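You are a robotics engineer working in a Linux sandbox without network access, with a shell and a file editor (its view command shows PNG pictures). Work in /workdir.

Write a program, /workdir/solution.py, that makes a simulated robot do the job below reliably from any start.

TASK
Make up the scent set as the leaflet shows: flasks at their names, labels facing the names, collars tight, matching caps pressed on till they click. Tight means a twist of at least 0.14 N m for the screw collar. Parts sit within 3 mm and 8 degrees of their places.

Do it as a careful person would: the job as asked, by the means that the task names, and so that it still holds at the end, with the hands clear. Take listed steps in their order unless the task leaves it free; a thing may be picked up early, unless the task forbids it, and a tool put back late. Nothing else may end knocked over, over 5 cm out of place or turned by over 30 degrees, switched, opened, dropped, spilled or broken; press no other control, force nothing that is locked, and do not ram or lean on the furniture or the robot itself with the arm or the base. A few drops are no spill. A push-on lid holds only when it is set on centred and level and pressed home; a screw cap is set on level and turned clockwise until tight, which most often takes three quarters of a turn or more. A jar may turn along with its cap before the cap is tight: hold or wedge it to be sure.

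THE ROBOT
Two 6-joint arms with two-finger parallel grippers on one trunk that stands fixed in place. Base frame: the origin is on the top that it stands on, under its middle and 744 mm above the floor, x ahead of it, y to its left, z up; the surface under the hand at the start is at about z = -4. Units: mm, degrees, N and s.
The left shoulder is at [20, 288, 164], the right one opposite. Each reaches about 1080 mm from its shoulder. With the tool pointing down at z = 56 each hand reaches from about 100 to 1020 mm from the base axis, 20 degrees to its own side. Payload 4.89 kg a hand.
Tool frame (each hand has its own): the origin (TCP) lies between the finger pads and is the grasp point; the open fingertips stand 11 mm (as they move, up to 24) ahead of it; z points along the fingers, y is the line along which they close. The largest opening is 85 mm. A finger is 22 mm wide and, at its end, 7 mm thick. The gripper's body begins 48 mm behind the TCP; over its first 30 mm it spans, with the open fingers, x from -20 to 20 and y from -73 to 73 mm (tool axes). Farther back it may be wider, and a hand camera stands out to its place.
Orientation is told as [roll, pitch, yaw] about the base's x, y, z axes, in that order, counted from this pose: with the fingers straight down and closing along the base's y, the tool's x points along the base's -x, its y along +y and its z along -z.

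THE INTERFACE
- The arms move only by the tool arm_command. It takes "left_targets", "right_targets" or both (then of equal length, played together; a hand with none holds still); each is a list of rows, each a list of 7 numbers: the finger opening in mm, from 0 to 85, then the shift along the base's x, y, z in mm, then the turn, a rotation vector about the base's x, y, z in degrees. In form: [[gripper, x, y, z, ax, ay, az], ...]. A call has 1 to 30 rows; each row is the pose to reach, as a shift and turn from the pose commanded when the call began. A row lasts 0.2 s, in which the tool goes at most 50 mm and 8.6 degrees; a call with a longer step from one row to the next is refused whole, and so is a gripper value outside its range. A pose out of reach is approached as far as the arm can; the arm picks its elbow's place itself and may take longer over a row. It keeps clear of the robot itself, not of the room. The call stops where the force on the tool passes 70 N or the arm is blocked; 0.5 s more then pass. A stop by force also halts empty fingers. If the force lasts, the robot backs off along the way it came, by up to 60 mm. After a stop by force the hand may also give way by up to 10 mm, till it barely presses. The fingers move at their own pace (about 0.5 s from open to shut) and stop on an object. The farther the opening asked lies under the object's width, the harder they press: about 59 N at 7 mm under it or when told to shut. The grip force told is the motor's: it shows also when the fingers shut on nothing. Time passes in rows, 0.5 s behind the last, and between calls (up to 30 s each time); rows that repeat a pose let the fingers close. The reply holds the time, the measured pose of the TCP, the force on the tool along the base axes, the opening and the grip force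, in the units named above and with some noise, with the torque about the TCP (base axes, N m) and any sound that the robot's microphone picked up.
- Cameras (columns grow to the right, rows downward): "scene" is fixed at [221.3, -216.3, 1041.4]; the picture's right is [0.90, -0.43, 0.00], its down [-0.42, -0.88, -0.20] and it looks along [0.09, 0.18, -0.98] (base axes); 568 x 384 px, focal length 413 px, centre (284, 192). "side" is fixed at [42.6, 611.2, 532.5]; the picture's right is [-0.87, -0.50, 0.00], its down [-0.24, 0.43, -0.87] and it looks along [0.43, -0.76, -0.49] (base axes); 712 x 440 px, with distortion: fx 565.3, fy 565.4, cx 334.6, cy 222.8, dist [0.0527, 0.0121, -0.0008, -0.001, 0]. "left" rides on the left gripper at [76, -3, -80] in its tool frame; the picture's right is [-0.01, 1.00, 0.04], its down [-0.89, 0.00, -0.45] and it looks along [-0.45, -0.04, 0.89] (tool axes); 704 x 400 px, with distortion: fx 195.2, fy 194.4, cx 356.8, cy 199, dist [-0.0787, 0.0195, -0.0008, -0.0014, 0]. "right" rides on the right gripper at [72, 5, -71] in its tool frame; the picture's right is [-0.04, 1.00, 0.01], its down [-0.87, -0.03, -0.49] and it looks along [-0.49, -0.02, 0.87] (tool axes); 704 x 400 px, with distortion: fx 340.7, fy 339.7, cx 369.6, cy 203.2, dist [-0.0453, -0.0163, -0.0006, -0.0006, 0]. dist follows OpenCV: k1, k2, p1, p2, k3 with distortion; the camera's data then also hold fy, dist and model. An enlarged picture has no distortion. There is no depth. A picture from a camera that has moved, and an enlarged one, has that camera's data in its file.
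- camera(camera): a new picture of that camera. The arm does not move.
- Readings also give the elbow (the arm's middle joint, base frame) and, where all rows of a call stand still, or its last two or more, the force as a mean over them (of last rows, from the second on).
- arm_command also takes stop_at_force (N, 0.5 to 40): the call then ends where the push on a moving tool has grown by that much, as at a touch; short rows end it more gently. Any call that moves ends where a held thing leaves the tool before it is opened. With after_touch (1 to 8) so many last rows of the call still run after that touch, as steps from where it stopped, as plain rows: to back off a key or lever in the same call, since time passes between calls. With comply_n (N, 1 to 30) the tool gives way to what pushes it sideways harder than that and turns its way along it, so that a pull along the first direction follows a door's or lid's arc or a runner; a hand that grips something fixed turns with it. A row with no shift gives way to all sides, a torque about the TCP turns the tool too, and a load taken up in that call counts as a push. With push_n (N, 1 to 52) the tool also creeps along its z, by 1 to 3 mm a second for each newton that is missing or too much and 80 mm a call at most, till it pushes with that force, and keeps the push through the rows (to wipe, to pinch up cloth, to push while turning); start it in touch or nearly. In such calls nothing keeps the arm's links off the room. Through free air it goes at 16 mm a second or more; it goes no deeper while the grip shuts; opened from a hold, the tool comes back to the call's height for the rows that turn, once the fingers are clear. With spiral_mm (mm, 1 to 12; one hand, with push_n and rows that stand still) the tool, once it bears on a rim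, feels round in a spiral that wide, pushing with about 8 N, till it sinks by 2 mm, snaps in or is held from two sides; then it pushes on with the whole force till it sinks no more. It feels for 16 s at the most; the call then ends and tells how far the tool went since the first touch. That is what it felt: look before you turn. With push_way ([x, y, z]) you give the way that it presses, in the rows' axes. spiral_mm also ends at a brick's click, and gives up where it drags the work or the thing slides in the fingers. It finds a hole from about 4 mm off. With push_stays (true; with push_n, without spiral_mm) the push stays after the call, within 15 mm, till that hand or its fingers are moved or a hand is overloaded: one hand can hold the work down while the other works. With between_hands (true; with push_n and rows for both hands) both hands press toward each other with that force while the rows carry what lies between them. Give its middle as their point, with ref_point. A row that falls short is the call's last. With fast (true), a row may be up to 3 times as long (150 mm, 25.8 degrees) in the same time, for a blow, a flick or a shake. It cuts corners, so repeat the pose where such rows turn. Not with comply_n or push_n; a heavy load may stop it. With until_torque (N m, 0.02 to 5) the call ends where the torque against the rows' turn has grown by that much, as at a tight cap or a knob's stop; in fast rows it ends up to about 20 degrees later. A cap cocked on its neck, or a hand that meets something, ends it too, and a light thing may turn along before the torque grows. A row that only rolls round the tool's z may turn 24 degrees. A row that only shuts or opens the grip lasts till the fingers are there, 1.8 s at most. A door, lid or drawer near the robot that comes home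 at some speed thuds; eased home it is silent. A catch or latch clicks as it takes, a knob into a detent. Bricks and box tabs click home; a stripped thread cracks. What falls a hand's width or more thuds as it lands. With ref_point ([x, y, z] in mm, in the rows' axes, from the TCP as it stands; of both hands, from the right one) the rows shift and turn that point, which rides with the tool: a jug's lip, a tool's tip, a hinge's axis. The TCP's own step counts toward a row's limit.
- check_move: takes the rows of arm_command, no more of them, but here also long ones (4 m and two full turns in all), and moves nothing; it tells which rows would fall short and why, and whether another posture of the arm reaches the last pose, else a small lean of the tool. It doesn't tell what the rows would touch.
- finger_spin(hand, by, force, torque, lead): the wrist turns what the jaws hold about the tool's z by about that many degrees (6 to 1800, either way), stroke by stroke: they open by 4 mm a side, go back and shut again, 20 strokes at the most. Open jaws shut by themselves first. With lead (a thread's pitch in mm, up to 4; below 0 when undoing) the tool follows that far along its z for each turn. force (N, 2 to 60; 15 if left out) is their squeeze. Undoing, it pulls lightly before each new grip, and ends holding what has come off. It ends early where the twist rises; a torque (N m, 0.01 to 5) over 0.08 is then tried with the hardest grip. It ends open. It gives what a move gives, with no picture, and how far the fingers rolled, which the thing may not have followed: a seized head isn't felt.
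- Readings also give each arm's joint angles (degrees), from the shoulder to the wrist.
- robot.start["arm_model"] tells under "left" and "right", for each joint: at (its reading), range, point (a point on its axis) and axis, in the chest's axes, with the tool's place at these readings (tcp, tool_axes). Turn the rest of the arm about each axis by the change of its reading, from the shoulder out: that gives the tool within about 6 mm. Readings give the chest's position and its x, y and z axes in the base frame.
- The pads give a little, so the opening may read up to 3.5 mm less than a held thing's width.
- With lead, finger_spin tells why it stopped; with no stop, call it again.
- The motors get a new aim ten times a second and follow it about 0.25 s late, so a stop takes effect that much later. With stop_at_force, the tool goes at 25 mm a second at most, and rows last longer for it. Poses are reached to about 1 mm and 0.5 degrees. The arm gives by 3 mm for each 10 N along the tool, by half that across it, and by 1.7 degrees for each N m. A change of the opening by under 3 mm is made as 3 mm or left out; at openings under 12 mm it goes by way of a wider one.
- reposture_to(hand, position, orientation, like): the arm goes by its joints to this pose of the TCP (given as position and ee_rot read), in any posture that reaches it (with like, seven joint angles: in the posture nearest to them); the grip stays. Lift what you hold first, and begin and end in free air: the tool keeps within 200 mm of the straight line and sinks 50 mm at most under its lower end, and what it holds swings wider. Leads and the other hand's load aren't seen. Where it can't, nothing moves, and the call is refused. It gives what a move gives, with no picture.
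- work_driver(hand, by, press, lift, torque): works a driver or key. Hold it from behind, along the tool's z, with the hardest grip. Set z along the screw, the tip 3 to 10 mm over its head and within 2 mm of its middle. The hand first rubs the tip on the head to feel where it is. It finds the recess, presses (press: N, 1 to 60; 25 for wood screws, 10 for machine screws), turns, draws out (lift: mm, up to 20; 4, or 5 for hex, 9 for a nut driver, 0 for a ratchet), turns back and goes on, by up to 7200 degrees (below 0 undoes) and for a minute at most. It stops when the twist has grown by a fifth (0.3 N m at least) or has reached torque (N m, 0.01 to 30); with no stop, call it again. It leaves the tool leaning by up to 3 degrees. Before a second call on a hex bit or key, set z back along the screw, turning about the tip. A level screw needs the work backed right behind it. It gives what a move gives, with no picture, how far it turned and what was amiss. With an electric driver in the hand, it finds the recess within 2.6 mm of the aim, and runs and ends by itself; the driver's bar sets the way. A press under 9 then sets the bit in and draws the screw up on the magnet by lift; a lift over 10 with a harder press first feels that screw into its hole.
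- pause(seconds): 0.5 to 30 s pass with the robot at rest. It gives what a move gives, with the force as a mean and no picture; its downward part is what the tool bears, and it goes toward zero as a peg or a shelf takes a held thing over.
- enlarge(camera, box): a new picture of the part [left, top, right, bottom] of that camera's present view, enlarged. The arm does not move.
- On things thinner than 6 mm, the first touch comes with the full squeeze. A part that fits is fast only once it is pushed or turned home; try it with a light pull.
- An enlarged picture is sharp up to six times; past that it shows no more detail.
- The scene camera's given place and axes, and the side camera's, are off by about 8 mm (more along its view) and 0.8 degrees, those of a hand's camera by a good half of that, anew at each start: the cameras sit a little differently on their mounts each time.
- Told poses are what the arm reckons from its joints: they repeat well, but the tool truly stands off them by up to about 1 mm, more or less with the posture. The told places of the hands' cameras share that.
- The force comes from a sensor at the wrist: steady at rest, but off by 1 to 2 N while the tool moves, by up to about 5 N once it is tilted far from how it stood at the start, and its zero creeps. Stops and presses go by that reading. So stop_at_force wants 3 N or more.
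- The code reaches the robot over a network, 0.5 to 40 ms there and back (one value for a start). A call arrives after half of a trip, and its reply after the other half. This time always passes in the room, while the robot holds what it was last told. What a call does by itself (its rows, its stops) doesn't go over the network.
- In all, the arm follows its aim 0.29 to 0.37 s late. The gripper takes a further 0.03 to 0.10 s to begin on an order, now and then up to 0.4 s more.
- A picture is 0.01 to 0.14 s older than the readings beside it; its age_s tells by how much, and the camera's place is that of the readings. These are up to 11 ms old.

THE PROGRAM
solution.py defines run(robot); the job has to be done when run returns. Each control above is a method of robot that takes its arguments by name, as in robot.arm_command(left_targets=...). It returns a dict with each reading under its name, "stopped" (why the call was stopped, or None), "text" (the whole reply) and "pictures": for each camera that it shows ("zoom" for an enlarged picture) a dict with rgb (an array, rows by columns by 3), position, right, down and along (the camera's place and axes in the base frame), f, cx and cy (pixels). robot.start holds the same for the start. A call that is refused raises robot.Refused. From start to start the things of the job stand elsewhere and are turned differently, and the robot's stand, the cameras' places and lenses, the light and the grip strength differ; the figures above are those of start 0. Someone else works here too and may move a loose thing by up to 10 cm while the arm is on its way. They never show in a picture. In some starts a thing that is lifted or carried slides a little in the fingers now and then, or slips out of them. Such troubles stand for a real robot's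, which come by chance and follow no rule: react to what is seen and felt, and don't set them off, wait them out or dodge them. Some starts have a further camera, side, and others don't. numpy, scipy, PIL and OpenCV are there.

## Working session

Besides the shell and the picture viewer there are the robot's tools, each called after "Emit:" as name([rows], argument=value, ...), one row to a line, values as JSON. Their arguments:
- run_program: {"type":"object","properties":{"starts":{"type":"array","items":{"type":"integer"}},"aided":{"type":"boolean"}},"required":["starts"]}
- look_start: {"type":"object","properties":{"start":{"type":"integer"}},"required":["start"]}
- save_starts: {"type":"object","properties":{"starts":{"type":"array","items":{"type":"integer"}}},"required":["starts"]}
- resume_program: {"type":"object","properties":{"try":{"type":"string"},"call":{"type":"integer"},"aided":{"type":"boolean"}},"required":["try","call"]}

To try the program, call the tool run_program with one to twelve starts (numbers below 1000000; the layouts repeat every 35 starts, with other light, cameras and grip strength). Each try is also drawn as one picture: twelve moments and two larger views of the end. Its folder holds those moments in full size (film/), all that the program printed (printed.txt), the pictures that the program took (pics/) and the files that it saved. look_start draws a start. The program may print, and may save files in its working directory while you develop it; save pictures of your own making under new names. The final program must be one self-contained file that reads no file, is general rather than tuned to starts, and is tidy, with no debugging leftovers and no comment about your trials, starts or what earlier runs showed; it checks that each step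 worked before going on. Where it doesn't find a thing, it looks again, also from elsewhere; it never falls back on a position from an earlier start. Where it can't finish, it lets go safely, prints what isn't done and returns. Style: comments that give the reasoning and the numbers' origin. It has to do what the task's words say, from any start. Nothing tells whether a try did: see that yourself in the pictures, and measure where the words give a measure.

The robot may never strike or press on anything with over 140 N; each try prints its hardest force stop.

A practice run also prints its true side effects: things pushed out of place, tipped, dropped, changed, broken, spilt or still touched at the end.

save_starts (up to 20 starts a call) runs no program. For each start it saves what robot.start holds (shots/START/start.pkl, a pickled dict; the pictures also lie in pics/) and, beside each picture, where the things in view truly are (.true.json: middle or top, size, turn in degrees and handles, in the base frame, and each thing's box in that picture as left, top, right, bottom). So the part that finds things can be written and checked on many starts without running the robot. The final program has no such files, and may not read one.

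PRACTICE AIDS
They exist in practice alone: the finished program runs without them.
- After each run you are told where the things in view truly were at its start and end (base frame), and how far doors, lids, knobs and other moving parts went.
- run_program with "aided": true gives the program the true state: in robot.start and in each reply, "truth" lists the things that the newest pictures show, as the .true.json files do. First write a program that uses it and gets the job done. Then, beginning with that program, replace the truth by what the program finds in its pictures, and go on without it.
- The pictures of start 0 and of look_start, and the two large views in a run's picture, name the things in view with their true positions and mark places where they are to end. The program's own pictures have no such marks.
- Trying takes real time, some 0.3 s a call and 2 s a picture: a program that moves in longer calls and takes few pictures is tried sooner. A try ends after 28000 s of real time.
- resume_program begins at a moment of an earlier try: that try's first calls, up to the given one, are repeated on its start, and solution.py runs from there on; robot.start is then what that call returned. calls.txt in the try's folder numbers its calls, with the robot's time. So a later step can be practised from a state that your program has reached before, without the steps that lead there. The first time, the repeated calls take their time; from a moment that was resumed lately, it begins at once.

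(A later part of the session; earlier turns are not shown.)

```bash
                return self.arm.picture(box_corners([40, 540], [y - 400, y + 400], [0]))
        return None

    def search_tray(self, height_play):
        """Find the tray in an overview, first where it was last seen."""
        for x, y in (self.tray[:2, 3], (280, -150), (280, 150), (350, 0), (220, 0)):
            if not (view := self.overview(x - 15, y)):
                continue
            guesses = [pose([x, y + aside, self.tray[2, 3]], turn(UP * yaw) * self.scale)
                       for aside in (-160, 0, 160) for yaw in range(-39, 40, 3)]
            support, tray = match_tray(view, guesses, 110, [8, 8, height_play, 0, 0, 3, 0])
            if support > 0.45:
                self.tray = tray
                return
        raise Failed("the tray was not found")

    def calibrate(self):
        """View the tray with the wrist turned, leant and at several distances."""
        arm = self.arm
        for _ in range(3):
            self.search_tray(height_play=15)
            middle, sightings = arm.middle_yaw(pose(self.tray[:3, 3], TOOL_DOWN)), []
            for wrist, aside, slant, distance, ahead in (
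                    (25, 0, 0, 310, 22), (70, -50, 42, 240, 15), (130, 30, 15, 250, 28),
                    (-15, 50, 25, 230, 25), (-65, -30, 8, 240, 28), (-120, 0, 35, 300, 18)):
                point, heading = apply(self.tray, [-10, aside, 0]), middle + arm.mirror * wrist
                if not any(self.look_from(arm.viewpoint(point, heading, lean, distance, ahead))
                           for lean in (slant, (slant + ahead) / 2, ahead)):
                    continue
                view = arm.picture(apply(self.tray, TRAY.points * 1.1))
                support, seen = match_tray(view, [self.tray], 30, [5, 5, 10, 1, 1, 3, 0])
                if support > 0.75:
                    sightings.append(view.edges(TRAY, seen, 0.8))
            if len(sightings) < 4:
                continue
            miss, tray = solve_camera(arm, sightings, self.tray)
            if miss < 0.4:
                self.tray = self.trays[arm] = tray
                views = [edges.view for edges in sightings]
                bare = apply(tray, box_corners([24], range(-120, 121, 10), [0]))
                white = median_colour(views, bare)
                arm.white = white / white.mean()
                self.scents = read_tags(views, tray)
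                return
        raise Failed(f"the {arm.side} camera's views of the tray do not agree")

    def survey(self, offset):
        """Look over the working arm's side of the mat; offset shifts the viewpoints."""
        self.search_tray(height_play=0)
        places = [apply(self.floor, [x + offset / 2, self.arm.mirror * (y - offset), 0])
                  for x, y in ((-50, 60), (-50, 200), (-50, 340), (150, 340), (150, 200), (150, 60))]
        self.overviews = [view for x, y, _ in places if (view := self.overview(x, y))]
        self.ruled_out = []
        if len(self.overviews) < 2:
            raise Failed("the arm can't get over the mat to look")
        self.arm.table_saturation = float(np.median(np.concatenate(
            [view.hsv[1][tinted(view, "table") > 0.5] for view in self.overviews])))

    def candidates(self, kind, tint):
        """Where the overviews may show such a part, likeliest first."""
        ranked = []
        taken = [self.place_of(pocket, 0)[:3, 3] for _, pocket in self.fitted]
        for score, point in blobs(self.overviews, kind, tint, self.floor):
            x, y, z = apply(inverse(self.floor), point)
            if any(length((point - other)[:2]) < 20 for other in taken + self.ruled_out):
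                continue
            on_tray = abs(x) < 45 and abs(y) < 145
            usual = -150 < x < 215 and y * self.arm.mirror > -10 and not on_tray
            if kind is PUMP:  # the rack is along the mat's far edge
                usual = usual and (x > 90 or z < 20)
            ranked.append((score if usual else score / 3, point))
        return [point for _, point in sorted(ranked, key=lambda result: -result[0])]

    def viewpoints(self, point, headings):
        """Visit places that see the point from well apart, in the order of these headings."""
        used = []
        for apart, heading in itertools.product((85, 55, 25), headings):
            if all(abs(wrap(heading - other)) > apart for other in used):
                if any(self.look_from(self.arm.viewpoint(point, heading, 33, 245, ahead))
                       for ahead in (28, 10)):
                    used.append(heading)
                    yield

    def examine(self, kind, tint, point):
        """Close views of a candidate. Gives its frame, whether it is known which way round
        it goes, and the room about it; or None if it isn't such a part."""
        room = Room(self.overviews, self.floor, kind, pose(point - UP * kind.heart))
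        middle = self.arm.middle_yaw(pose(point, TOOL_DOWN))

        def merit(heading):  # a free line of sight, and little turning of the wrist
            sight = point + np.outer([50, 80, 110], UP - 0.65 * level(heading))
            return min(room.clearance(sight).min(), 15) - abs(wrap(heading - middle)) / 20

        headings = sorted(range(0, 360, 30), key=merit, reverse=True)
        reach = 60 if kind in (FLASK, PUMP) else 40
        close, wide = [], []
        for _ in itertools.islice(self.viewpoints(point, headings), 4):
            close.append(self.arm.picture(point + box_corners(*[(-reach, reach)] * 2, [-20, 20]))
                         .behind(self.contents()))
            wide.append(self.arm.picture(point + box_corners(*[(-150, 150)] * 2, [0])))
            if len(close) < 2:
                continue
            score, frame = identify(close, kind, tint, point, self.scale)
            if score < 0.5 or (score < 0.66 and len(close) > 2):
                return None
            if score < 0.66:
                continue
            tilt = swing(frame[:3, 2], UP)
            if length(tilt) < (1.8 if kind is PUMP else 4):  # no more than the fit's noise
                frame = varied(frame @ pose(UP * kind.heart), [0, 0, 0, *tilt, 0]) @ pose(
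                    -UP * kind.heart)
            facing = labelled(close, frame) if kind is FLASK else frame
            found = (frame if facing is None else facing, facing is not None,
                     Room(self.overviews + wide, self.floor, kind, frame))
            if facing is not None or length(tilt) > 45:
                return found
        return found if len(close) > 1 and score >= 0.66 else None

    def find(self, kind, tint, hint=None):
        """Find a loose part; where it isn't, look again and from other places."""
        if hint is not None and (found := self.examine(kind, tint, hint)):
            return found
        for offset, count in ((None, 3), (0, 6), (90, 8)):
            if offset is not None:
                self.survey(offset)
            for point in self.candidates(kind, tint)[:count] if self.overviews else ():
                self.ruled_out.append(point)
                if found := self.examine(kind, tint, point):
                    return found
        raise Failed(f"no {kind.name} was found")


E
cat > src/h_job.py <<'E'
# ---------------------------------------------------------------- the job

TIGHT = 0.2    # N m: the 0.14 asked for, and a margin for the sensor's noise
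PITCH = 2.0    # of the collar's thread: it sinks 5 mm in two and a half turns
LOOK_GAP = 32  # from this high, the hand's camera sees past a held part to its place


class Job(Bench):
    """Picks the parts up and fits them."""

    held = None  # the part's frame in the tool's frame

    def holding_at(self, frame, held):
        """The tool's pose that has the held part at this frame."""
        return rigid(frame) @ inverse(rigid(held))

    def carry_route(self, kind, start, held, tool):
        """Stations that carry a part with its lowest point as high as cruising fingertips."""
        hangs = max(length(apply(held, kind.shape.points)).max() - 24, 0)
        return self.arm.route(tool, self.cruising + hangs, start)

    def way_in(self, kind, pocket, grasp, held):
        """The tool's pose over the pocket, or None. Only a flask has to face one way."""
        over = self.place_of(pocket, kind.entry + LOOK_GAP)
        tools = [self.holding_at(over @ pose(axes=turn(UP * yaw)), held)
                 for yaw in ([0] if kind is FLASK else range(0, 360, 15))]
        for tool in sorted(tools, key=lambda tool: abs(self.arm.wrist_angle(tool))):
            home = shifted(tool, -UP * (kind.entry + LOOK_GAP - kind.touch))
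            clear = abs(tool[:3, 2] @ self.tray[:3, 1]) < 0.3  # not leaning over the neighbours
            if clear and self.arm.can_reach(*self.arm.route(grasp, self.cruising),
                                            *self.carry_route(kind, grasp, held, tool), home):
                return tool
        return None

    def way_aside(self, kind, frame, grasp, room):
        """The tool's pose that sets the part down on a free piece of the mat or table, upright
        if this grasp allows it, and else lying so that the next grasp will."""
        arm, held = self.arm, inverse(grasp) @ frame
        upright = slant_of(grasp, frame) < STEEPEST
        flat = unit(np.cross(grasp[:3, 1], UP))
        axis = UP if upright else flat * np.sign(grasp[:3, 0] @ frame[:3, 2] * grasp[:3, 0] @ flat)
        rests = pose(axes=turn(swing(frame[:3, 2], axis)) @ frame[:3, :3])
        rests = shifted(rests, -apply(rests, UP * kind.heart) * [1, 1, 0]
                        - UP * lowest(kind.shape, rests))
        spots = apply(self.floor, box_corners(range(0, 160, 10), range(-260, 261, 10), [0]))
        gaps = np.where(length(spots - arm.foot) > 290, room.clearance(spots), -99)
        frames = []
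        while len(frames) < 100 and gaps.max() > 28:
            spot = spots[gaps.argmax()]
            gaps[length(spots - spot) < 45] = -99
            frames += [pose(spot, turn(UP * yaw)) @ rests for yaw in range(0, 360, 20)]
        options = []
        for resting in frames:
            tool = self.holding_at(resting, held)
            nexts = [other for other in grasps(kind, resting)
                     if slant_of(other, resting) < (5 if upright else 40)]
            costs = room.costs(arm, [tool, *nexts])
            options.append((costs[0] + costs[1:].min() + abs(arm.wrist_angle(tool)) / 200,
                            tool, nexts[costs[1:].argmin()]))
        for cost, tool, then in sorted(options, key=lambda option: option[0])[:40]:
            if (cost < 12 and arm.can_reach(*arm.route(then, self.cruising))
                    and arm.can_reach(*arm.route(grasp, self.cruising),
                                      *self.carry_route(kind, grasp, held, tool))):
                return tool
        return None

    def plan(self, kind, pocket, frame, facing, room, tried):
        """A grasp, where it takes the part, and whether that is to the pocket.

        A part that lies, or stands so near the arm's foot that only a leaning hand gets at
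        it, is first set down elsewhere. A pump can't stand, and goes in from a leaning hand.
        """
        tools, options = grasps(kind, frame), []
        for tool, cost in zip(tools, room.costs(self.arm, tools)):
            slant = slant_of(tool, frame)
            direct = facing and slant < (STEEPEST if kind is PUMP else 6)
            cost += 0 if direct else 8 if slant < STEEPEST else 16
            cost += slant / 20 + abs(self.arm.wrist_angle(tool)) / 200
            cost += 10 * sum(length(tool[:3, 3] - other[:3, 3]) < 10
                             and abs(tool[:3, 1] @ other[:3, 1]) > 0.85 for other in tried)
            options.append((cost, tool, direct))
        for cost, tool, direct in sorted(options, key=lambda option: option[0]):
            if cost < 100 and self.arm.can_reach(*self.arm.route(tool, self.cruising)):
                target = (self.way_in(kind, pocket, tool, inverse(tool) @ frame) if direct
                          else self.way_aside(kind, frame, tool, room))
                if target is not None:
                    return tool, target, direct
        raise Failed(f"the {kind.name} is out of reach")

    def picture_of(self, *things):
        points = np.vstack([apply(frame, shape.points) for shape, frame in things])
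        return self.arm.picture(np.vstack([points + 8, points - 8]))

    def check_hold(self, kind):
        if not -4 < self.arm.width - kind.width * self.scale < 2.5:  # the pads give a little
            raise Failed(f"the fingers, {self.arm.width:.0f} mm apart, don't hold the {kind.name}")

    def pick(self, kind, frame, grasp):
        arm, shape = self.arm, showing(kind, frame)
        fingertips = apply(grasp, np.vstack(finger_pieces(kind.width)))[:, 2].min()
        top = max(apply(frame, shape.points)[:, 2].max(), self.floor[2, 3] + 35)
        arm.opening = kind.width * self.scale + 2 * SPARE
        arm.move(*arm.route(shifted(grasp, UP * (top + 45 - fingertips)), self.cruising))
        # Someone may have moved it since it was seen.
        view = self.picture_of((shape, frame)).behind(self.contents())
        support, seen = fit([view], shape, frame, [2, 2, 0, 0, 0, 2, 0])
        if support < 0.5 or length(seen[:3, 3] - frame[:3, 3]) > 2.5:
            raise Failed(f"the {kind.name} is no longer where it was")
        if arm.feel(grasp, pace=4) > 2:
            raise Failed(f"the hand met something on its way down to the {kind.name}")
        arm.grip(0)
        self.check_hold(kind)
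        # Its height is still known, so this one view places it in the hand. Its size is fitted
        # too, which spares later views a bias along the line of sight.
        view = self.picture_of((shape, frame)).behind(self.contents())
        support, seen = fit([view], shape, frame, [2, 2, 0, 0, 0, 0, 1])
        self.held = inverse(arm.tool) @ (seen if support > 0.5 else frame)

    def release(self):
        """Open just enough, and go straight up from the part."""
        self.held = None
        self.arm.grip(self.arm.width + 11)
        self.arm.rise(max(self.cruising - self.arm.position[2], 45))

    def set_down(self, kind, tool):
        self.arm.move(*self.carry_route(kind, self.arm.aim, self.held, shifted(tool, UP * 70)))
        self.check_hold(kind)
        if self.arm.feel(shifted(tool, UP * 8), pace=5) < 2:
            self.arm.feel(shifted(tool, -UP * 3), pace=1)
        point = apply(self.arm.tool @ self.held, UP * kind.heart)
        self.release()
        return point

    def see_in_hand(self, view, kind):
        """Between flat pads a part can slide along the tool's x and z, and turn about its y."""
        tool = self.arm.tool
        support, frame = fit_nearby([view], kind.shape, tool @ self.held, [3, 0.3, 3, 0.3, 4, 0, 0],
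                                    each_way(5, 0, 6, 0, 12), about=tool[:3, :3])
        if support < 0.5:
            raise Failed(f"the {kind.name} can't be made out in the hand")
        self.held = inverse(tool) @ frame

    def see_fitted(self, view, kind, pocket, guess, spread):
        view = view.behind(self.contents(but=(kind, pocket)) + [(TRAY, self.tray)])
        return fit_nearby([view], kind.shape, guess, spread, each_way(*np.sign(spread[:3]) * 3))

    def see_flask(self, view, pocket):
        support, flask = self.see_fitted(view, FLASK, pocket, self.place_of(pocket, 0),
                                         [2, 2, 0, 0, 0, 2, 0])
        if support < 0.45:
            raise Failed("the flask is not in its pocket")
        return flask

    def see_work(self, view, kind, pocket):
        """Frames on the pocket's floor: under where the part enters, and under where it ends."""
        if kind is FLASK:
            support, tray = fit([view.behind(self.contents())], TRAY, self.tray,
                                [2, 2, 0, 0, 0, 0.5, 0])
            if support < 0.5:
                raise Failed("the tray is no longer where it was")
            self.tray = tray
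            return [self.place_of(pocket, 0)] * 2
        place = self.place_of(pocket, 0)
        neck = pose(self.see_flask(view, pocket)[:3, 3], place[:3, :3])
        if kind is not COLLAR:
            return neck, neck
        # The pump has 1.6 mm of play in the neck, and the collar only 0.5 mm round the pump.
        _, pump = self.see_fitted(view, PUMP, pocket, neck @ pose(UP * PUMP.seat),
                                  [2, 2, 0, 0, 0, 0, 0])
        return pump @ pose(-UP * PUMP.seat), neck

    def line_up(self, kind, pocket):
        """Look at the held part and its place together, till the one is upright over the other.
        Gives the tool's poses with the part at its entry, and at rest."""
        arm = self.arm
        for _ in range(4):
            self.check_hold(kind)
            place = self.place_of(pocket, 0)
            work = place @ np.diag([2.2, 2.2, 0.3, 1] if kind is FLASK else [1, 1, 1, 1])
            view = self.picture_of((kind.shape, arm.tool @ self.held), (FLASK.shape, work))
            self.see_in_hand(view, kind)
            part = arm.tool @ self.held
            entry, rest = self.see_work(view.behind([(kind.shape, part)]), kind, pocket)
            axes = entry[:3, :3] if kind is FLASK else turn(swing(part[:3, 2], UP)) @ part[:3, :3]
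            entry, rest = (self.holding_at(pose(apply(frame, UP * height), axes), self.held)
                           for frame, height in ((entry, kind.entry), (rest, kind.touch)))
            over = shifted(entry, UP * LOOK_GAP)
            if length(over[:3, 3] - arm.position) < 6 and angle_between(part[:3, 2], UP) < 4:
                return entry, rest
            arm.move(over)
        raise Failed(f"the {kind.name} does not come to hang over its place")

    def insert(self, kind, pocket, over):
        arm = self.arm
        arm.move(*self.carry_route(kind, arm.aim, self.held, over))
        for _ in range(4):
            entry, rest = self.line_up(kind, pocket)
            arm.move(shifted(entry, UP * 6))
            # The collar's narrow top has to be round the pump before it goes over to the neck.
            half_way = shifted(entry, -UP * min(19, kind.entry - kind.touch - 5))
            caught = arm.feel(half_way, pace=2) > 2
            if caught and kind is not PUMP:  # a pump would only turn in the fingers
                caught = not self.spiral()
                rest = shifted(rest, (arm.position - entry[:3, 3]) * [1, 1, 0])
            if not caught and arm.feel(shifted(rest, -UP * 2), pace=2) < 4.5:
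                self.check_hold(kind)
                return
            arm.move(shifted(arm.aim, UP * (entry[2, 3] + LOOK_GAP - arm.position[2])))
        raise Failed(f"the {kind.name} does not go in")

    def spiral(self):
        """Feel round for the opening; tells whether the part sank into it."""
        arm, before = self.arm, self.arm.position
        arm.play([arm.aim] * 3, push_n=8, spiral_mm=3)
        arm.aim = arm.tool
        return before[2] - arm.position[2] > 2

    def bring(self, kind, pocket, tried):
        tint = {PUMP: "pale", COLLAR: "gold"}.get(kind, self.scents[pocket])
        hint = None
        for _ in range(4):
            frame, facing, room = self.find(kind, tint, hint)
            grasp, target, direct = self.plan(kind, pocket, frame, facing, room, tried)
            tried.append(grasp)
            self.pick(kind, frame, grasp)
            if direct:
                return self.insert(kind, pocket, target)
            hint = self.set_down(kind, target)
        raise Failed(f"the {kind.name} does not stay standing")

    def tighten(self, pocket):
        """Take the collar anew, on the neck's axis, and turn it till the twist is reached.
        The square pocket keeps the flask from turning along."""
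        arm = self.arm
        collar = self.inspect(COLLAR, pocket)
        # Fingertips 6 mm up the collar stay off the flask's shoulder, which would pass for tight.
        tool = pose(collar[:3, 3] + UP * (6 + tip_ahead(COLLAR.width)), TOOL_DOWN)
        tool = pose(tool[:3, 3], arm.middle_axes(tool))
        arm.opening = COLLAR.width + 2 * SPARE
        arm.move(*arm.route(shifted(tool, UP * 40), self.cruising))
        if arm.feel(tool, pace=4) > 2:
            raise Failed("the hand met something on its way down to the collar")
        reply = arm.read(arm.robot.finger_spin(hand=arm.side, by=1400, force=20, torque=TIGHT,
                                               lead=PITCH * self.scale))
        arm.aim = arm.tool
        arm.rise(50)
        if "twist" not in str(reply["stopped"]):
            raise Failed("the collar turns without coming tight")

    def press(self, pocket):
        """Press the cap home: in the grip, which keeps it level, else with shut fingertips."""
        arm = self.arm
        if self.held is None:
            top = apply(self.inspect(CAP, pocket), UP * CAP.top)
            tool = pose(top + UP * tip_ahead(0), TOOL_DOWN)
            tool = pose(tool[:3, 3], arm.middle_axes(tool))
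            arm.opening = 0
            arm.move(*arm.route(shifted(tool, UP * 12), self.cruising + 20))
            if arm.feel(shifted(tool, -UP * 5), pace=1.5) < 1:
                raise Failed("the cap is not felt")
        for force in (20, 35, 52):
            if "snap" not in arm.heard:
                arm.play([arm.aim] * 8, push_n=force)
        self.release()
        if "snap" not in arm.heard:
            raise Failed("the cap has not clicked")

    def inspect(self, kind, pocket):
        """The frame of a part that is in or on its place, seen from the names' side."""
        place = self.place_of(pocket, 0)
        headings = heading_of(place[:3, 0]) + np.array([0, 30, -30, 55, -55, 90, -90])
        for _ in itertools.islice(self.viewpoints(apply(place, UP * 55), headings), 2):
            view = self.picture_of((FLASK.shape, place),
                                   (kind.shape, place @ pose(UP * (kind.touch + 6))))
            flask = self.see_flask(view, pocket)
            guess = flask @ pose(UP * (kind.touch + kind.seat) / 2)
            loose = 1.5 * (kind is PUMP)
            support, frame = self.see_fitted(view, kind, pocket, guess, [loose, loose, 3, 0, 0, 0, 0])
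            if support > 0.6:
                return frame
        raise Failed(f"the {kind.name} is not at its place")

    def fit_part(self, kind, pocket):
        tried = []
        for _ in range(5):
            try:
                if (kind, pocket) not in self.fitted:
                    self.arm.heard = ""
                    self.bring(kind, pocket, tried)
                    self.fitted.append((kind, pocket))
                if kind is CAP:
                    self.press(pocket)
                elif self.held is not None:
                    self.release()
                if kind is COLLAR:
                    self.tighten(pocket)
                self.inspect(kind, pocket)
                return True
            except Failed as trouble:
                print(f"{self.scents[pocket]} {kind.name}: {trouble}")
                self.release()
                self.overviews = []
        return False


def run(robot):
    job = Job(robot)
    for arm in (job.left, job.right):
        job.park(arm)
    for arm in (job.right, job.left):
        job.use(arm)
        job.calibrate()
    pockets = range(4)
    for kind in STEPS:
        job.use(job.left if kind in (FLASK, PUMP) else job.right)
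        job.overviews = []
        pockets = [pocket for pocket in pockets if job.fit_part(kind, pocket)]
    job.park(job.arm)
E
python - <<'E'
s=open('/workdir/src/c_arm.py').read()
s=s.replace('''    def route(self, target, height):
        """Stations: up to this height, across, and down to the target."""
        up, over = (shifted(tool, UP * max(height - tool[2, 3], 0)) for tool in (self.aim, target))
        return up, over, target
''','''    def route(self, target, height, start=None):
        """Stations: up to this height, across, and down to the target."""
        ends = self.aim if start is None else start, target
        return *(shifted(tool, UP * max(height - tool[2, 3], 0)) for tool in ends), target
''')
open('/workdir/src/c_arm.py','w').write(s)
s=open('/workdir/src/e_see.py').read()
s=s.replace('''def read_tags''','''def median_colour(views, points):
    return np.median(np.vstack([view.colours_at(points)[view.sees(points)] for view in views]), 0)


def read_tags''').replace('''        colour = np.median(np.vstack([view.colours_at(tag)[view.sees(tag)] for view in views]), 0)
        hues.append(cv2.cvtColor(np.float32([[colour]]), cv2.COLOR_RGB2HSV)[0, 0, 0])
''','''        hues.append(cv2.cvtColor(median_colour(views, tag)[None, None], cv2.COLOR_RGB2HSV)[0, 0, 0])
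''')
open('/workdir/src/e_see.py','w').write(s)
E
cat > dev/hooks.py <<'E'


# ======== development hooks
import pickle, time, traceback, sys
LOG=open('log.txt','w');T0=time.time();CLOCK=[0];NC=[0]
def print(*a):
    LOG.write('%4d %4d '%(CLOCK[0],NC[0])+' '.join(str(x) for x in a)+'\n');LOG.flush()
np.set_printoptions(suppress=True,precision=1,linewidth=200,floatmode='fixed')
NV=[0];TRUTH=[None];J=[None]
_vi=View.__init__
def _view_init(self,picture,arm):
    _vi(self,picture,arm);self.n=NV[0];NV[0]+=1
    tag=[f.name for f in traceback.extract_stack() if f.name not in('g','picture','picture_of','_view_init','<listcomp>')][-2:]
    j=J[0]
    pickle.dump(dict(pic={k:v for k,v in picture.items() if k!='rgb'},tag=tag[-1],tags=tag,truth=TRUTH[0],tray=j.tray,held=j.held,fitted=[(k.name,p) for k,p in j.fitted],arm={k:getattr(arm,k) for k in('side','tool','width','camera_error','white','mount','table_saturation')}),open('v%03d.pkl'%self.n,'wb'))
View.__init__=_view_init
def extra(r):
    return {k:(v[:90] if k=='stopped' else v) for k,v in r.items() if not k.startswith(('stopped in','left_','right_','chest','left joints','right joints','clock')) and k not in('text','pictures','truth') and v is not None}
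class Spy:
    def __init__(s,r): s._r=r
    def __getattr__(s,n):
        f=getattr(s._r,n)
        if n in('start','Refused'):return f
        def g(**k):
            NC[0]+=1;r=f(**k);CLOCK[0]=r.get('clock',CLOCK[0])
            if r.get('truth'): TRUTH[0]=r['truth']
            if n in('arm_command','finger_spin'):
                a='left' if 'left_targets' in k or k.get('hand')=='left' else 'right';e=extra(r)
                if 'the push' in str(e.get('stopped')) or 'touch' in str(e.get('stopped')):e['stopped']=e['stopped'][:40]
                if e or 'push_n' in k: print('   >',{x:y for x,y in k.items() if 'targets' not in x},r[a+'_position'],'F',r[a+'_force'],'w',r[a+'_gripper_width'],e)
            return r
        return g
def spy(owner,name,fmt):
    f=owner[name] if isinstance(owner,dict) else getattr(owner,name)
    def g(*a,**k):
        r=f(*a,**k)
        try:
            m=fmt(r,*a,**k)
            if m is not None: print(' ',name,*m)
        except Exception as e: print('spy',name,repr(e))
        return r
    if isinstance(owner,dict): owner[name]=g
    else: setattr(owner,name,g)
def fs(f): return 'None' if f is None else '%s h%.1f t%.1f'%(f[:3,3],heading_of(f[:3,0]),angle_between(f[:3,2],UP))
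def ts(t): return '%s y%.0f l%.0f'%(t[:3,3],yaw_and_lean(t)[0],length(yaw_and_lean(t)[1]))
def df(a,b,ax=np.eye(3)): return 'd%s r%s s%.1f'%(ax.T@(b[:3,3]-a[:3,3]),ax.T@turn_vector(rigid(b)[:3,:3]@rigid(a)[:3,:3].T),100*(length(b[:3,0])/length(a[:3,0])-1))
G=globals()
def _fitlog(r,views,shape,frame,spread,*a,**k):
    c=sys._getframe(2).f_code.co_name
    if c in('identify','match_tray','fit_nearby'):return
    if c=='see_fitted':c=sys._getframe(3).f_code.co_name
    return (c,'v%d'%views[0].n,'%.2f'%r[0],df(frame,r[1],J[0].arm.tool[:3,:3] if c in('pick','see_in_hand') else np.eye(3)))
spy(G,'fit',_fitlog);spy(G,'fit_nearby',_fitlog)
spy(G,'match_tray',lambda r,v,*a:(v.n,fs(r[1]),'%.2f'%r[0]) if r[0]<.85 else None)
spy(G,'solve_camera',lambda r,arm,s,t:(arm.side,len(s),fs(r[1]),'s %.4f miss %.2f'%(length(r[1][:3,0]),r[0])))
spy(G,'identify',lambda r,V,k,t,p,s:(k.name,t,[v.n for v in V],p,'%.2f'%r[0],fs(r[1])))
spy(Job,'plan',lambda r,j,k,p,f,facing,room,tried:(ts(r[0]),'cost %.1f'%room.costs(j.arm,[r[0]])[0],'->',ts(r[1]),r[2]))
spy(Job,'pick',lambda r,j,k,f,g:('w',j.arm.width,'held',j.held[:3,3]))
spy(Job,'fit_part',lambda r,j,k,p:('=====',k.name,p,r,'real %d'%(time.time()-T0)))
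_ji=Job.__init__
def _job_init(self,robot):
    for side in('left','right'):
        if side not in robot.start['pictures']: robot.start['pictures'][side]=robot.camera(camera=side)['pictures'][side]
    _ji(self,robot);J[0]=self
Job.__init__=_job_init
_run=run
def run(robot):
    try:_run(Spy(robot))
    except Exception: print(traceback.format_exc())
E
cat > dev/mk.sh <<'E'
#!/bin/sh
cd /workdir && cat src/*.py dev/hooks.py $@ > solution.py && python -m py_compile solution.py && (python -m pyflakes solution.py 2>/dev/null; true) && rm -rf __pycache__
E
chmod +x dev/mk.sh; echo "STEPS=STEPS[:1]" > dev/x.py; dev/mk.sh dev/x.py; python dev/c9.py | awk '$0~/flask|collar/' | cut -c1-90 | grep -E "^(2|14|22) "
```

```text
2 lime flask 0.78 other 0.42 wrong 0.59 [ 0.2 -0.4 -0.3] tilt 0.3/0 2.2s 1
2 amber flask 0.82 other 0.75 wrong 0.51 [0.3 0.4 0.3] tilt 89.7/90 2.4s None
2 screw collar 0.85 other 0.75 wrong 0.48 [-0.2  0.2 -0.1] tilt 0.5/0 1.5s 
2 green flask  0.89 other 0.63 wrong 0.28 [-0.2 -0.5 -0.5] tilt 0.7/0 1.5s 
14 rose flask 0.84 other 0.40 wrong 0.53 [-0.2  0.   1.2] tilt 0.3/0 2.0s 0
14 violet flask 0.81 other 0.36 wrong 0.60 [-0.3  0.   0.9] tilt 0.2/0 2.0s -1
14 screw collar 0.83 other 0.72 wrong 0.50 [-0.4  0.  -0.2] tilt 0.2/0 1.4s 
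14 pink flask c 0.87 other 0.61 wrong 0.25 [-0.5 -0.3  0.6] tilt 0.7/0 1.6s 
14 purple flask 0.83 other 0.63 wrong 0.24 [ 0.6 -0.1  0.1] tilt 1.2/0 1.7s 
14 green flask  0.86 other 0.69 wrong 0.30 [-0.1  0.3 -0.4] tilt 90.0/90 1.4s 
22 screw collar 0.85 other 0.64 wrong 0.45 [ 0.8  0.4 -0.9] tilt 0.9/0 1.5s 
22 pink flask c 0.94 other 0.69 wrong 0.26 [ 0.8  0.2 -0.4] tilt 0.7/0 1.6s 
22 green flask  0.84 other 0.71 wrong 0.30 [ 0.5  0.7 -1.2] tilt 87.6/90 1.3s 
```

Emit:
run_program(starts=[0,2,27], aided=true)

```text
start 0: the program ran to its end; ended at 221 s after 176 calls; force stops 0; side effects: none; picture: runs/013_start0/film.png
truly, at the start (base frame, mm): rose flask middle [338.0, 209.0, 41.0], turned -140.0 degrees; spray pump middle [454.0, 157.0, 51.0], turned -91.0 degrees; violet flask middle [276.0, 59.0, 41.0], turned -111.0 degrees; spray pump middle [453.0, 108.0, 51.0], turned -129.0 degrees; lime flask middle [357.0, 57.0, 41.0], turned -56.0 degrees; spray pump middle [452.0, 59.0, 51.0], turned -113.0 degrees; amber flask middle [184.0, 140.0, 30.0], turned 101.0 degrees; spray pump middle [451.0, 11.0, 51.0], turned -91.0 degrees; screw collar middle [263.0, -321.0, 17.0], turned -91.0 degrees; pink flask cap middle [438.0, -334.0, 21.0], turned 105.0 degrees; screw collar middle [261.0, -385.0, 17.0], turned -91.0 degrees; purple flask cap middle [410.0, -386.0, 21.0], turned -123.0 degrees; screw collar middle [331.0, -323.0, 17.0], turned -91.0 degrees; green flask cap middle [351.0, -427.0, 21.0], turned -45.0 degrees; screw collar middle [423.0, -474.0, 17.0], turned -22.0 degrees; orange flask cap middle [474.0, -202.0, 21.0], turned 150.0 degrees
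truly, at the end (base frame, mm): rose flask middle [297.0, -37.0, 50.0], turned -91.0 degrees; spray pump middle [454.0, 157.0, 51.0], turned -91.0 degrees; violet flask middle [296.0, -104.0, 50.0], turned -91.0 degrees; spray pump middle [453.0, 108.0, 51.0], turned -129.0 degrees; lime flask middle [295.0, -170.0, 50.0], turned -91.0 degrees; spray pump middle [452.0, 59.0, 51.0], turned -113.0 degrees; amber flask middle [293.0, -236.0, 50.0], turned -91.0 degrees; spray pump middle [451.0, 11.0, 51.0], turned -91.0 degrees; screw collar middle [263.0, -321.0, 17.0], turned -91.0 degrees; pink flask cap middle [438.0, -334.0, 21.0], turned 105.0 degrees; screw collar middle [261.0, -385.0, 17.0], turned -91.0 degrees; purple flask cap middle [410.0, -386.0, 21.0], turned -123.0 degrees; screw collar middle [331.0, -323.0, 17.0], turned -91.0 degrees; green flask cap middle [351.0, -427.0, 21.0], turned -45.0 degrees; screw collar middle [423.0, -474.0, 17.0], turned -22.0 degrees; orange flask cap middle [474.0, -202.0, 21.0], turned 150.0 degrees

start 2: the program ran to its end; ended at 340 s after 398 calls; force stops 0; side effects: none; picture: runs/013_start2/film.png
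truly, at the start (base frame, mm): rose flask middle [383.0, 398.0, 40.0], turned 17.0 degrees; spray pump middle [439.0, 347.0, 50.0], turned 103.0 degrees; violet flask middle [252.0, 354.0, 40.0], turned -66.0 degrees; spray pump middle [437.0, 300.0, 50.0], turned -106.0 degrees; lime flask middle [344.0, 252.0, 40.0], turned -57.0 degrees; spray pump middle [436.0, 253.0, 50.0], turned -92.0 degrees; amber flask middle [248.0, 449.0, 12.0], turned 177.0 degrees; spray pump middle [434.0, 206.0, 50.0], turned 110.0 degrees; screw collar middle [248.0, -113.0, 17.0], turned -92.0 degrees; pink flask cap middle [397.0, -191.0, 21.0], turned 171.0 degrees; screw collar middle [432.0, -99.0, 17.0], turned -159.0 degrees; purple flask cap middle [385.0, -43.0, 21.0], turned -148.0 degrees; screw collar middle [350.0, -153.0, 17.0], turned -24.0 degrees; green flask cap middle [391.0, -267.0, 21.0], turned 101.0 degrees; screw collar middle [312.0, -176.0, 17.0], turned -92.0 degrees; orange flask cap middle [228.0, -207.0, 21.0], turned -37.0 degrees
truly, at the end (base frame, mm): rose flask middle [285.0, 162.0, 49.0], turned -92.0 degrees; spray pump middle [439.0, 347.0, 50.0], turned 103.0 degrees; violet flask middle [283.0, 97.0, 49.0], turned -92.0 degrees; spray pump middle [437.0, 300.0, 50.0], turned -106.0 degrees; lime flask middle [281.0, 34.0, 49.0], turned -92.0 degrees; spray pump middle [436.0, 253.0, 50.0], turned -92.0 degrees; amber flask middle [248.0, 449.0, 12.0], turned 177.0 degrees; spray pump middle [434.0, 206.0, 50.0], turned 110.0 degrees; screw collar middle [248.0, -113.0, 17.0], turned -92.0 degrees; pink flask cap middle [397.0, -191.0, 21.0], turned 171.0 degrees; screw collar middle [432.0, -99.0, 17.0], turned -159.0 degrees; purple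 flask cap middle [385.0, -43.0, 21.0], turned -148.0 degrees; screw collar middle [350.0, -153.0, 17.0], turned -24.0 degrees; green flask cap middle [391.0, -267.0, 21.0], turned 101.0 degrees; screw collar middle [312.0, -176.0, 17.0], turned -92.0 degrees; orange flask cap middle [228.0, -207.0, 21.0], turned -37.0 degrees

start 27: the program ran to its end; ended at 697 s after 1468 calls; force stops 0; side effects: none; picture: runs/013_start27/film.png
truly, at the start (base frame, mm): rose flask middle [307.0, 491.0, 25.0], turned -57.0 degrees; spray pump middle [396.0, 413.0, 45.0], turned -85.0 degrees; violet flask middle [239.0, 301.0, 35.0], turned -105.0 degrees; spray pump middle [400.0, 367.0, 45.0], turned 102.0 degrees; lime flask middle [315.0, 309.0, 35.0], turned -50.0 degrees; spray pump middle [404.0, 321.0, 45.0], turned -85.0 degrees; amber flask middle [187.0, 384.0, 35.0], turned -126.0 degrees; spray pump middle [408.0, 275.0, 45.0], turned -85.0 degrees; screw collar middle [267.0, -58.0, 13.0], turned -85.0 degrees; pink flask cap middle [394.0, 68.0, 17.0], turned -47.0 degrees; screw collar middle [215.0, -163.0, 3.0], turned -164.0 degrees; purple flask cap middle [473.0, -47.0, 17.0], turned -29.0 degrees; screw collar middle [332.0, -52.0, 13.0], turned -85.0 degrees; green flask cap middle [403.0, -208.0, 17.0], turned -177.0 degrees; screw collar middle [337.0, -112.0, 13.0], turned -85.0 degrees; orange flask cap middle [402.0, -105.0, 17.0], turned 15.0 degrees
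truly, at the end (base frame, mm): rose flask middle [269.0, 216.0, 44.0], turned 95.0 degrees; spray pump middle [396.0, 413.0, 45.0], turned -85.0 degrees; violet flask middle [275.0, 153.0, 44.0], turned -85.0 degrees; spray pump middle [401.0, 367.0, 45.0], turned 102.0 degrees; lime flask middle [280.0, 92.0, 44.0], turned -85.0 degrees; spray pump middle [405.0, 321.0, 45.0], turned -85.0 degrees; amber flask middle [165.0, 388.0, 30.0], turned -134.0 degrees; spray pump middle [409.0, 275.0, 45.0], turned -85.0 degrees; screw collar middle [268.0, -58.0, 13.0], turned -85.0 degrees; pink flask cap middle [394.0, 68.0, 17.0], turned -47.0 degrees; screw collar middle [215.0, -163.0, 3.0], turned -164.0 degrees; purple flask cap middle [473.0, -47.0, 17.0], turned -29.0 degrees; screw collar middle [332.0, -52.0, 13.0], turned -85.0 degrees; green flask cap middle [403.0, -208.0, 17.0], turned -177.0 degrees; screw collar middle [338.0, -112.0, 13.0], turned -85.0 degrees; orange flask cap middle [402.0, -105.0, 17.0], turned 15.0 degrees
```

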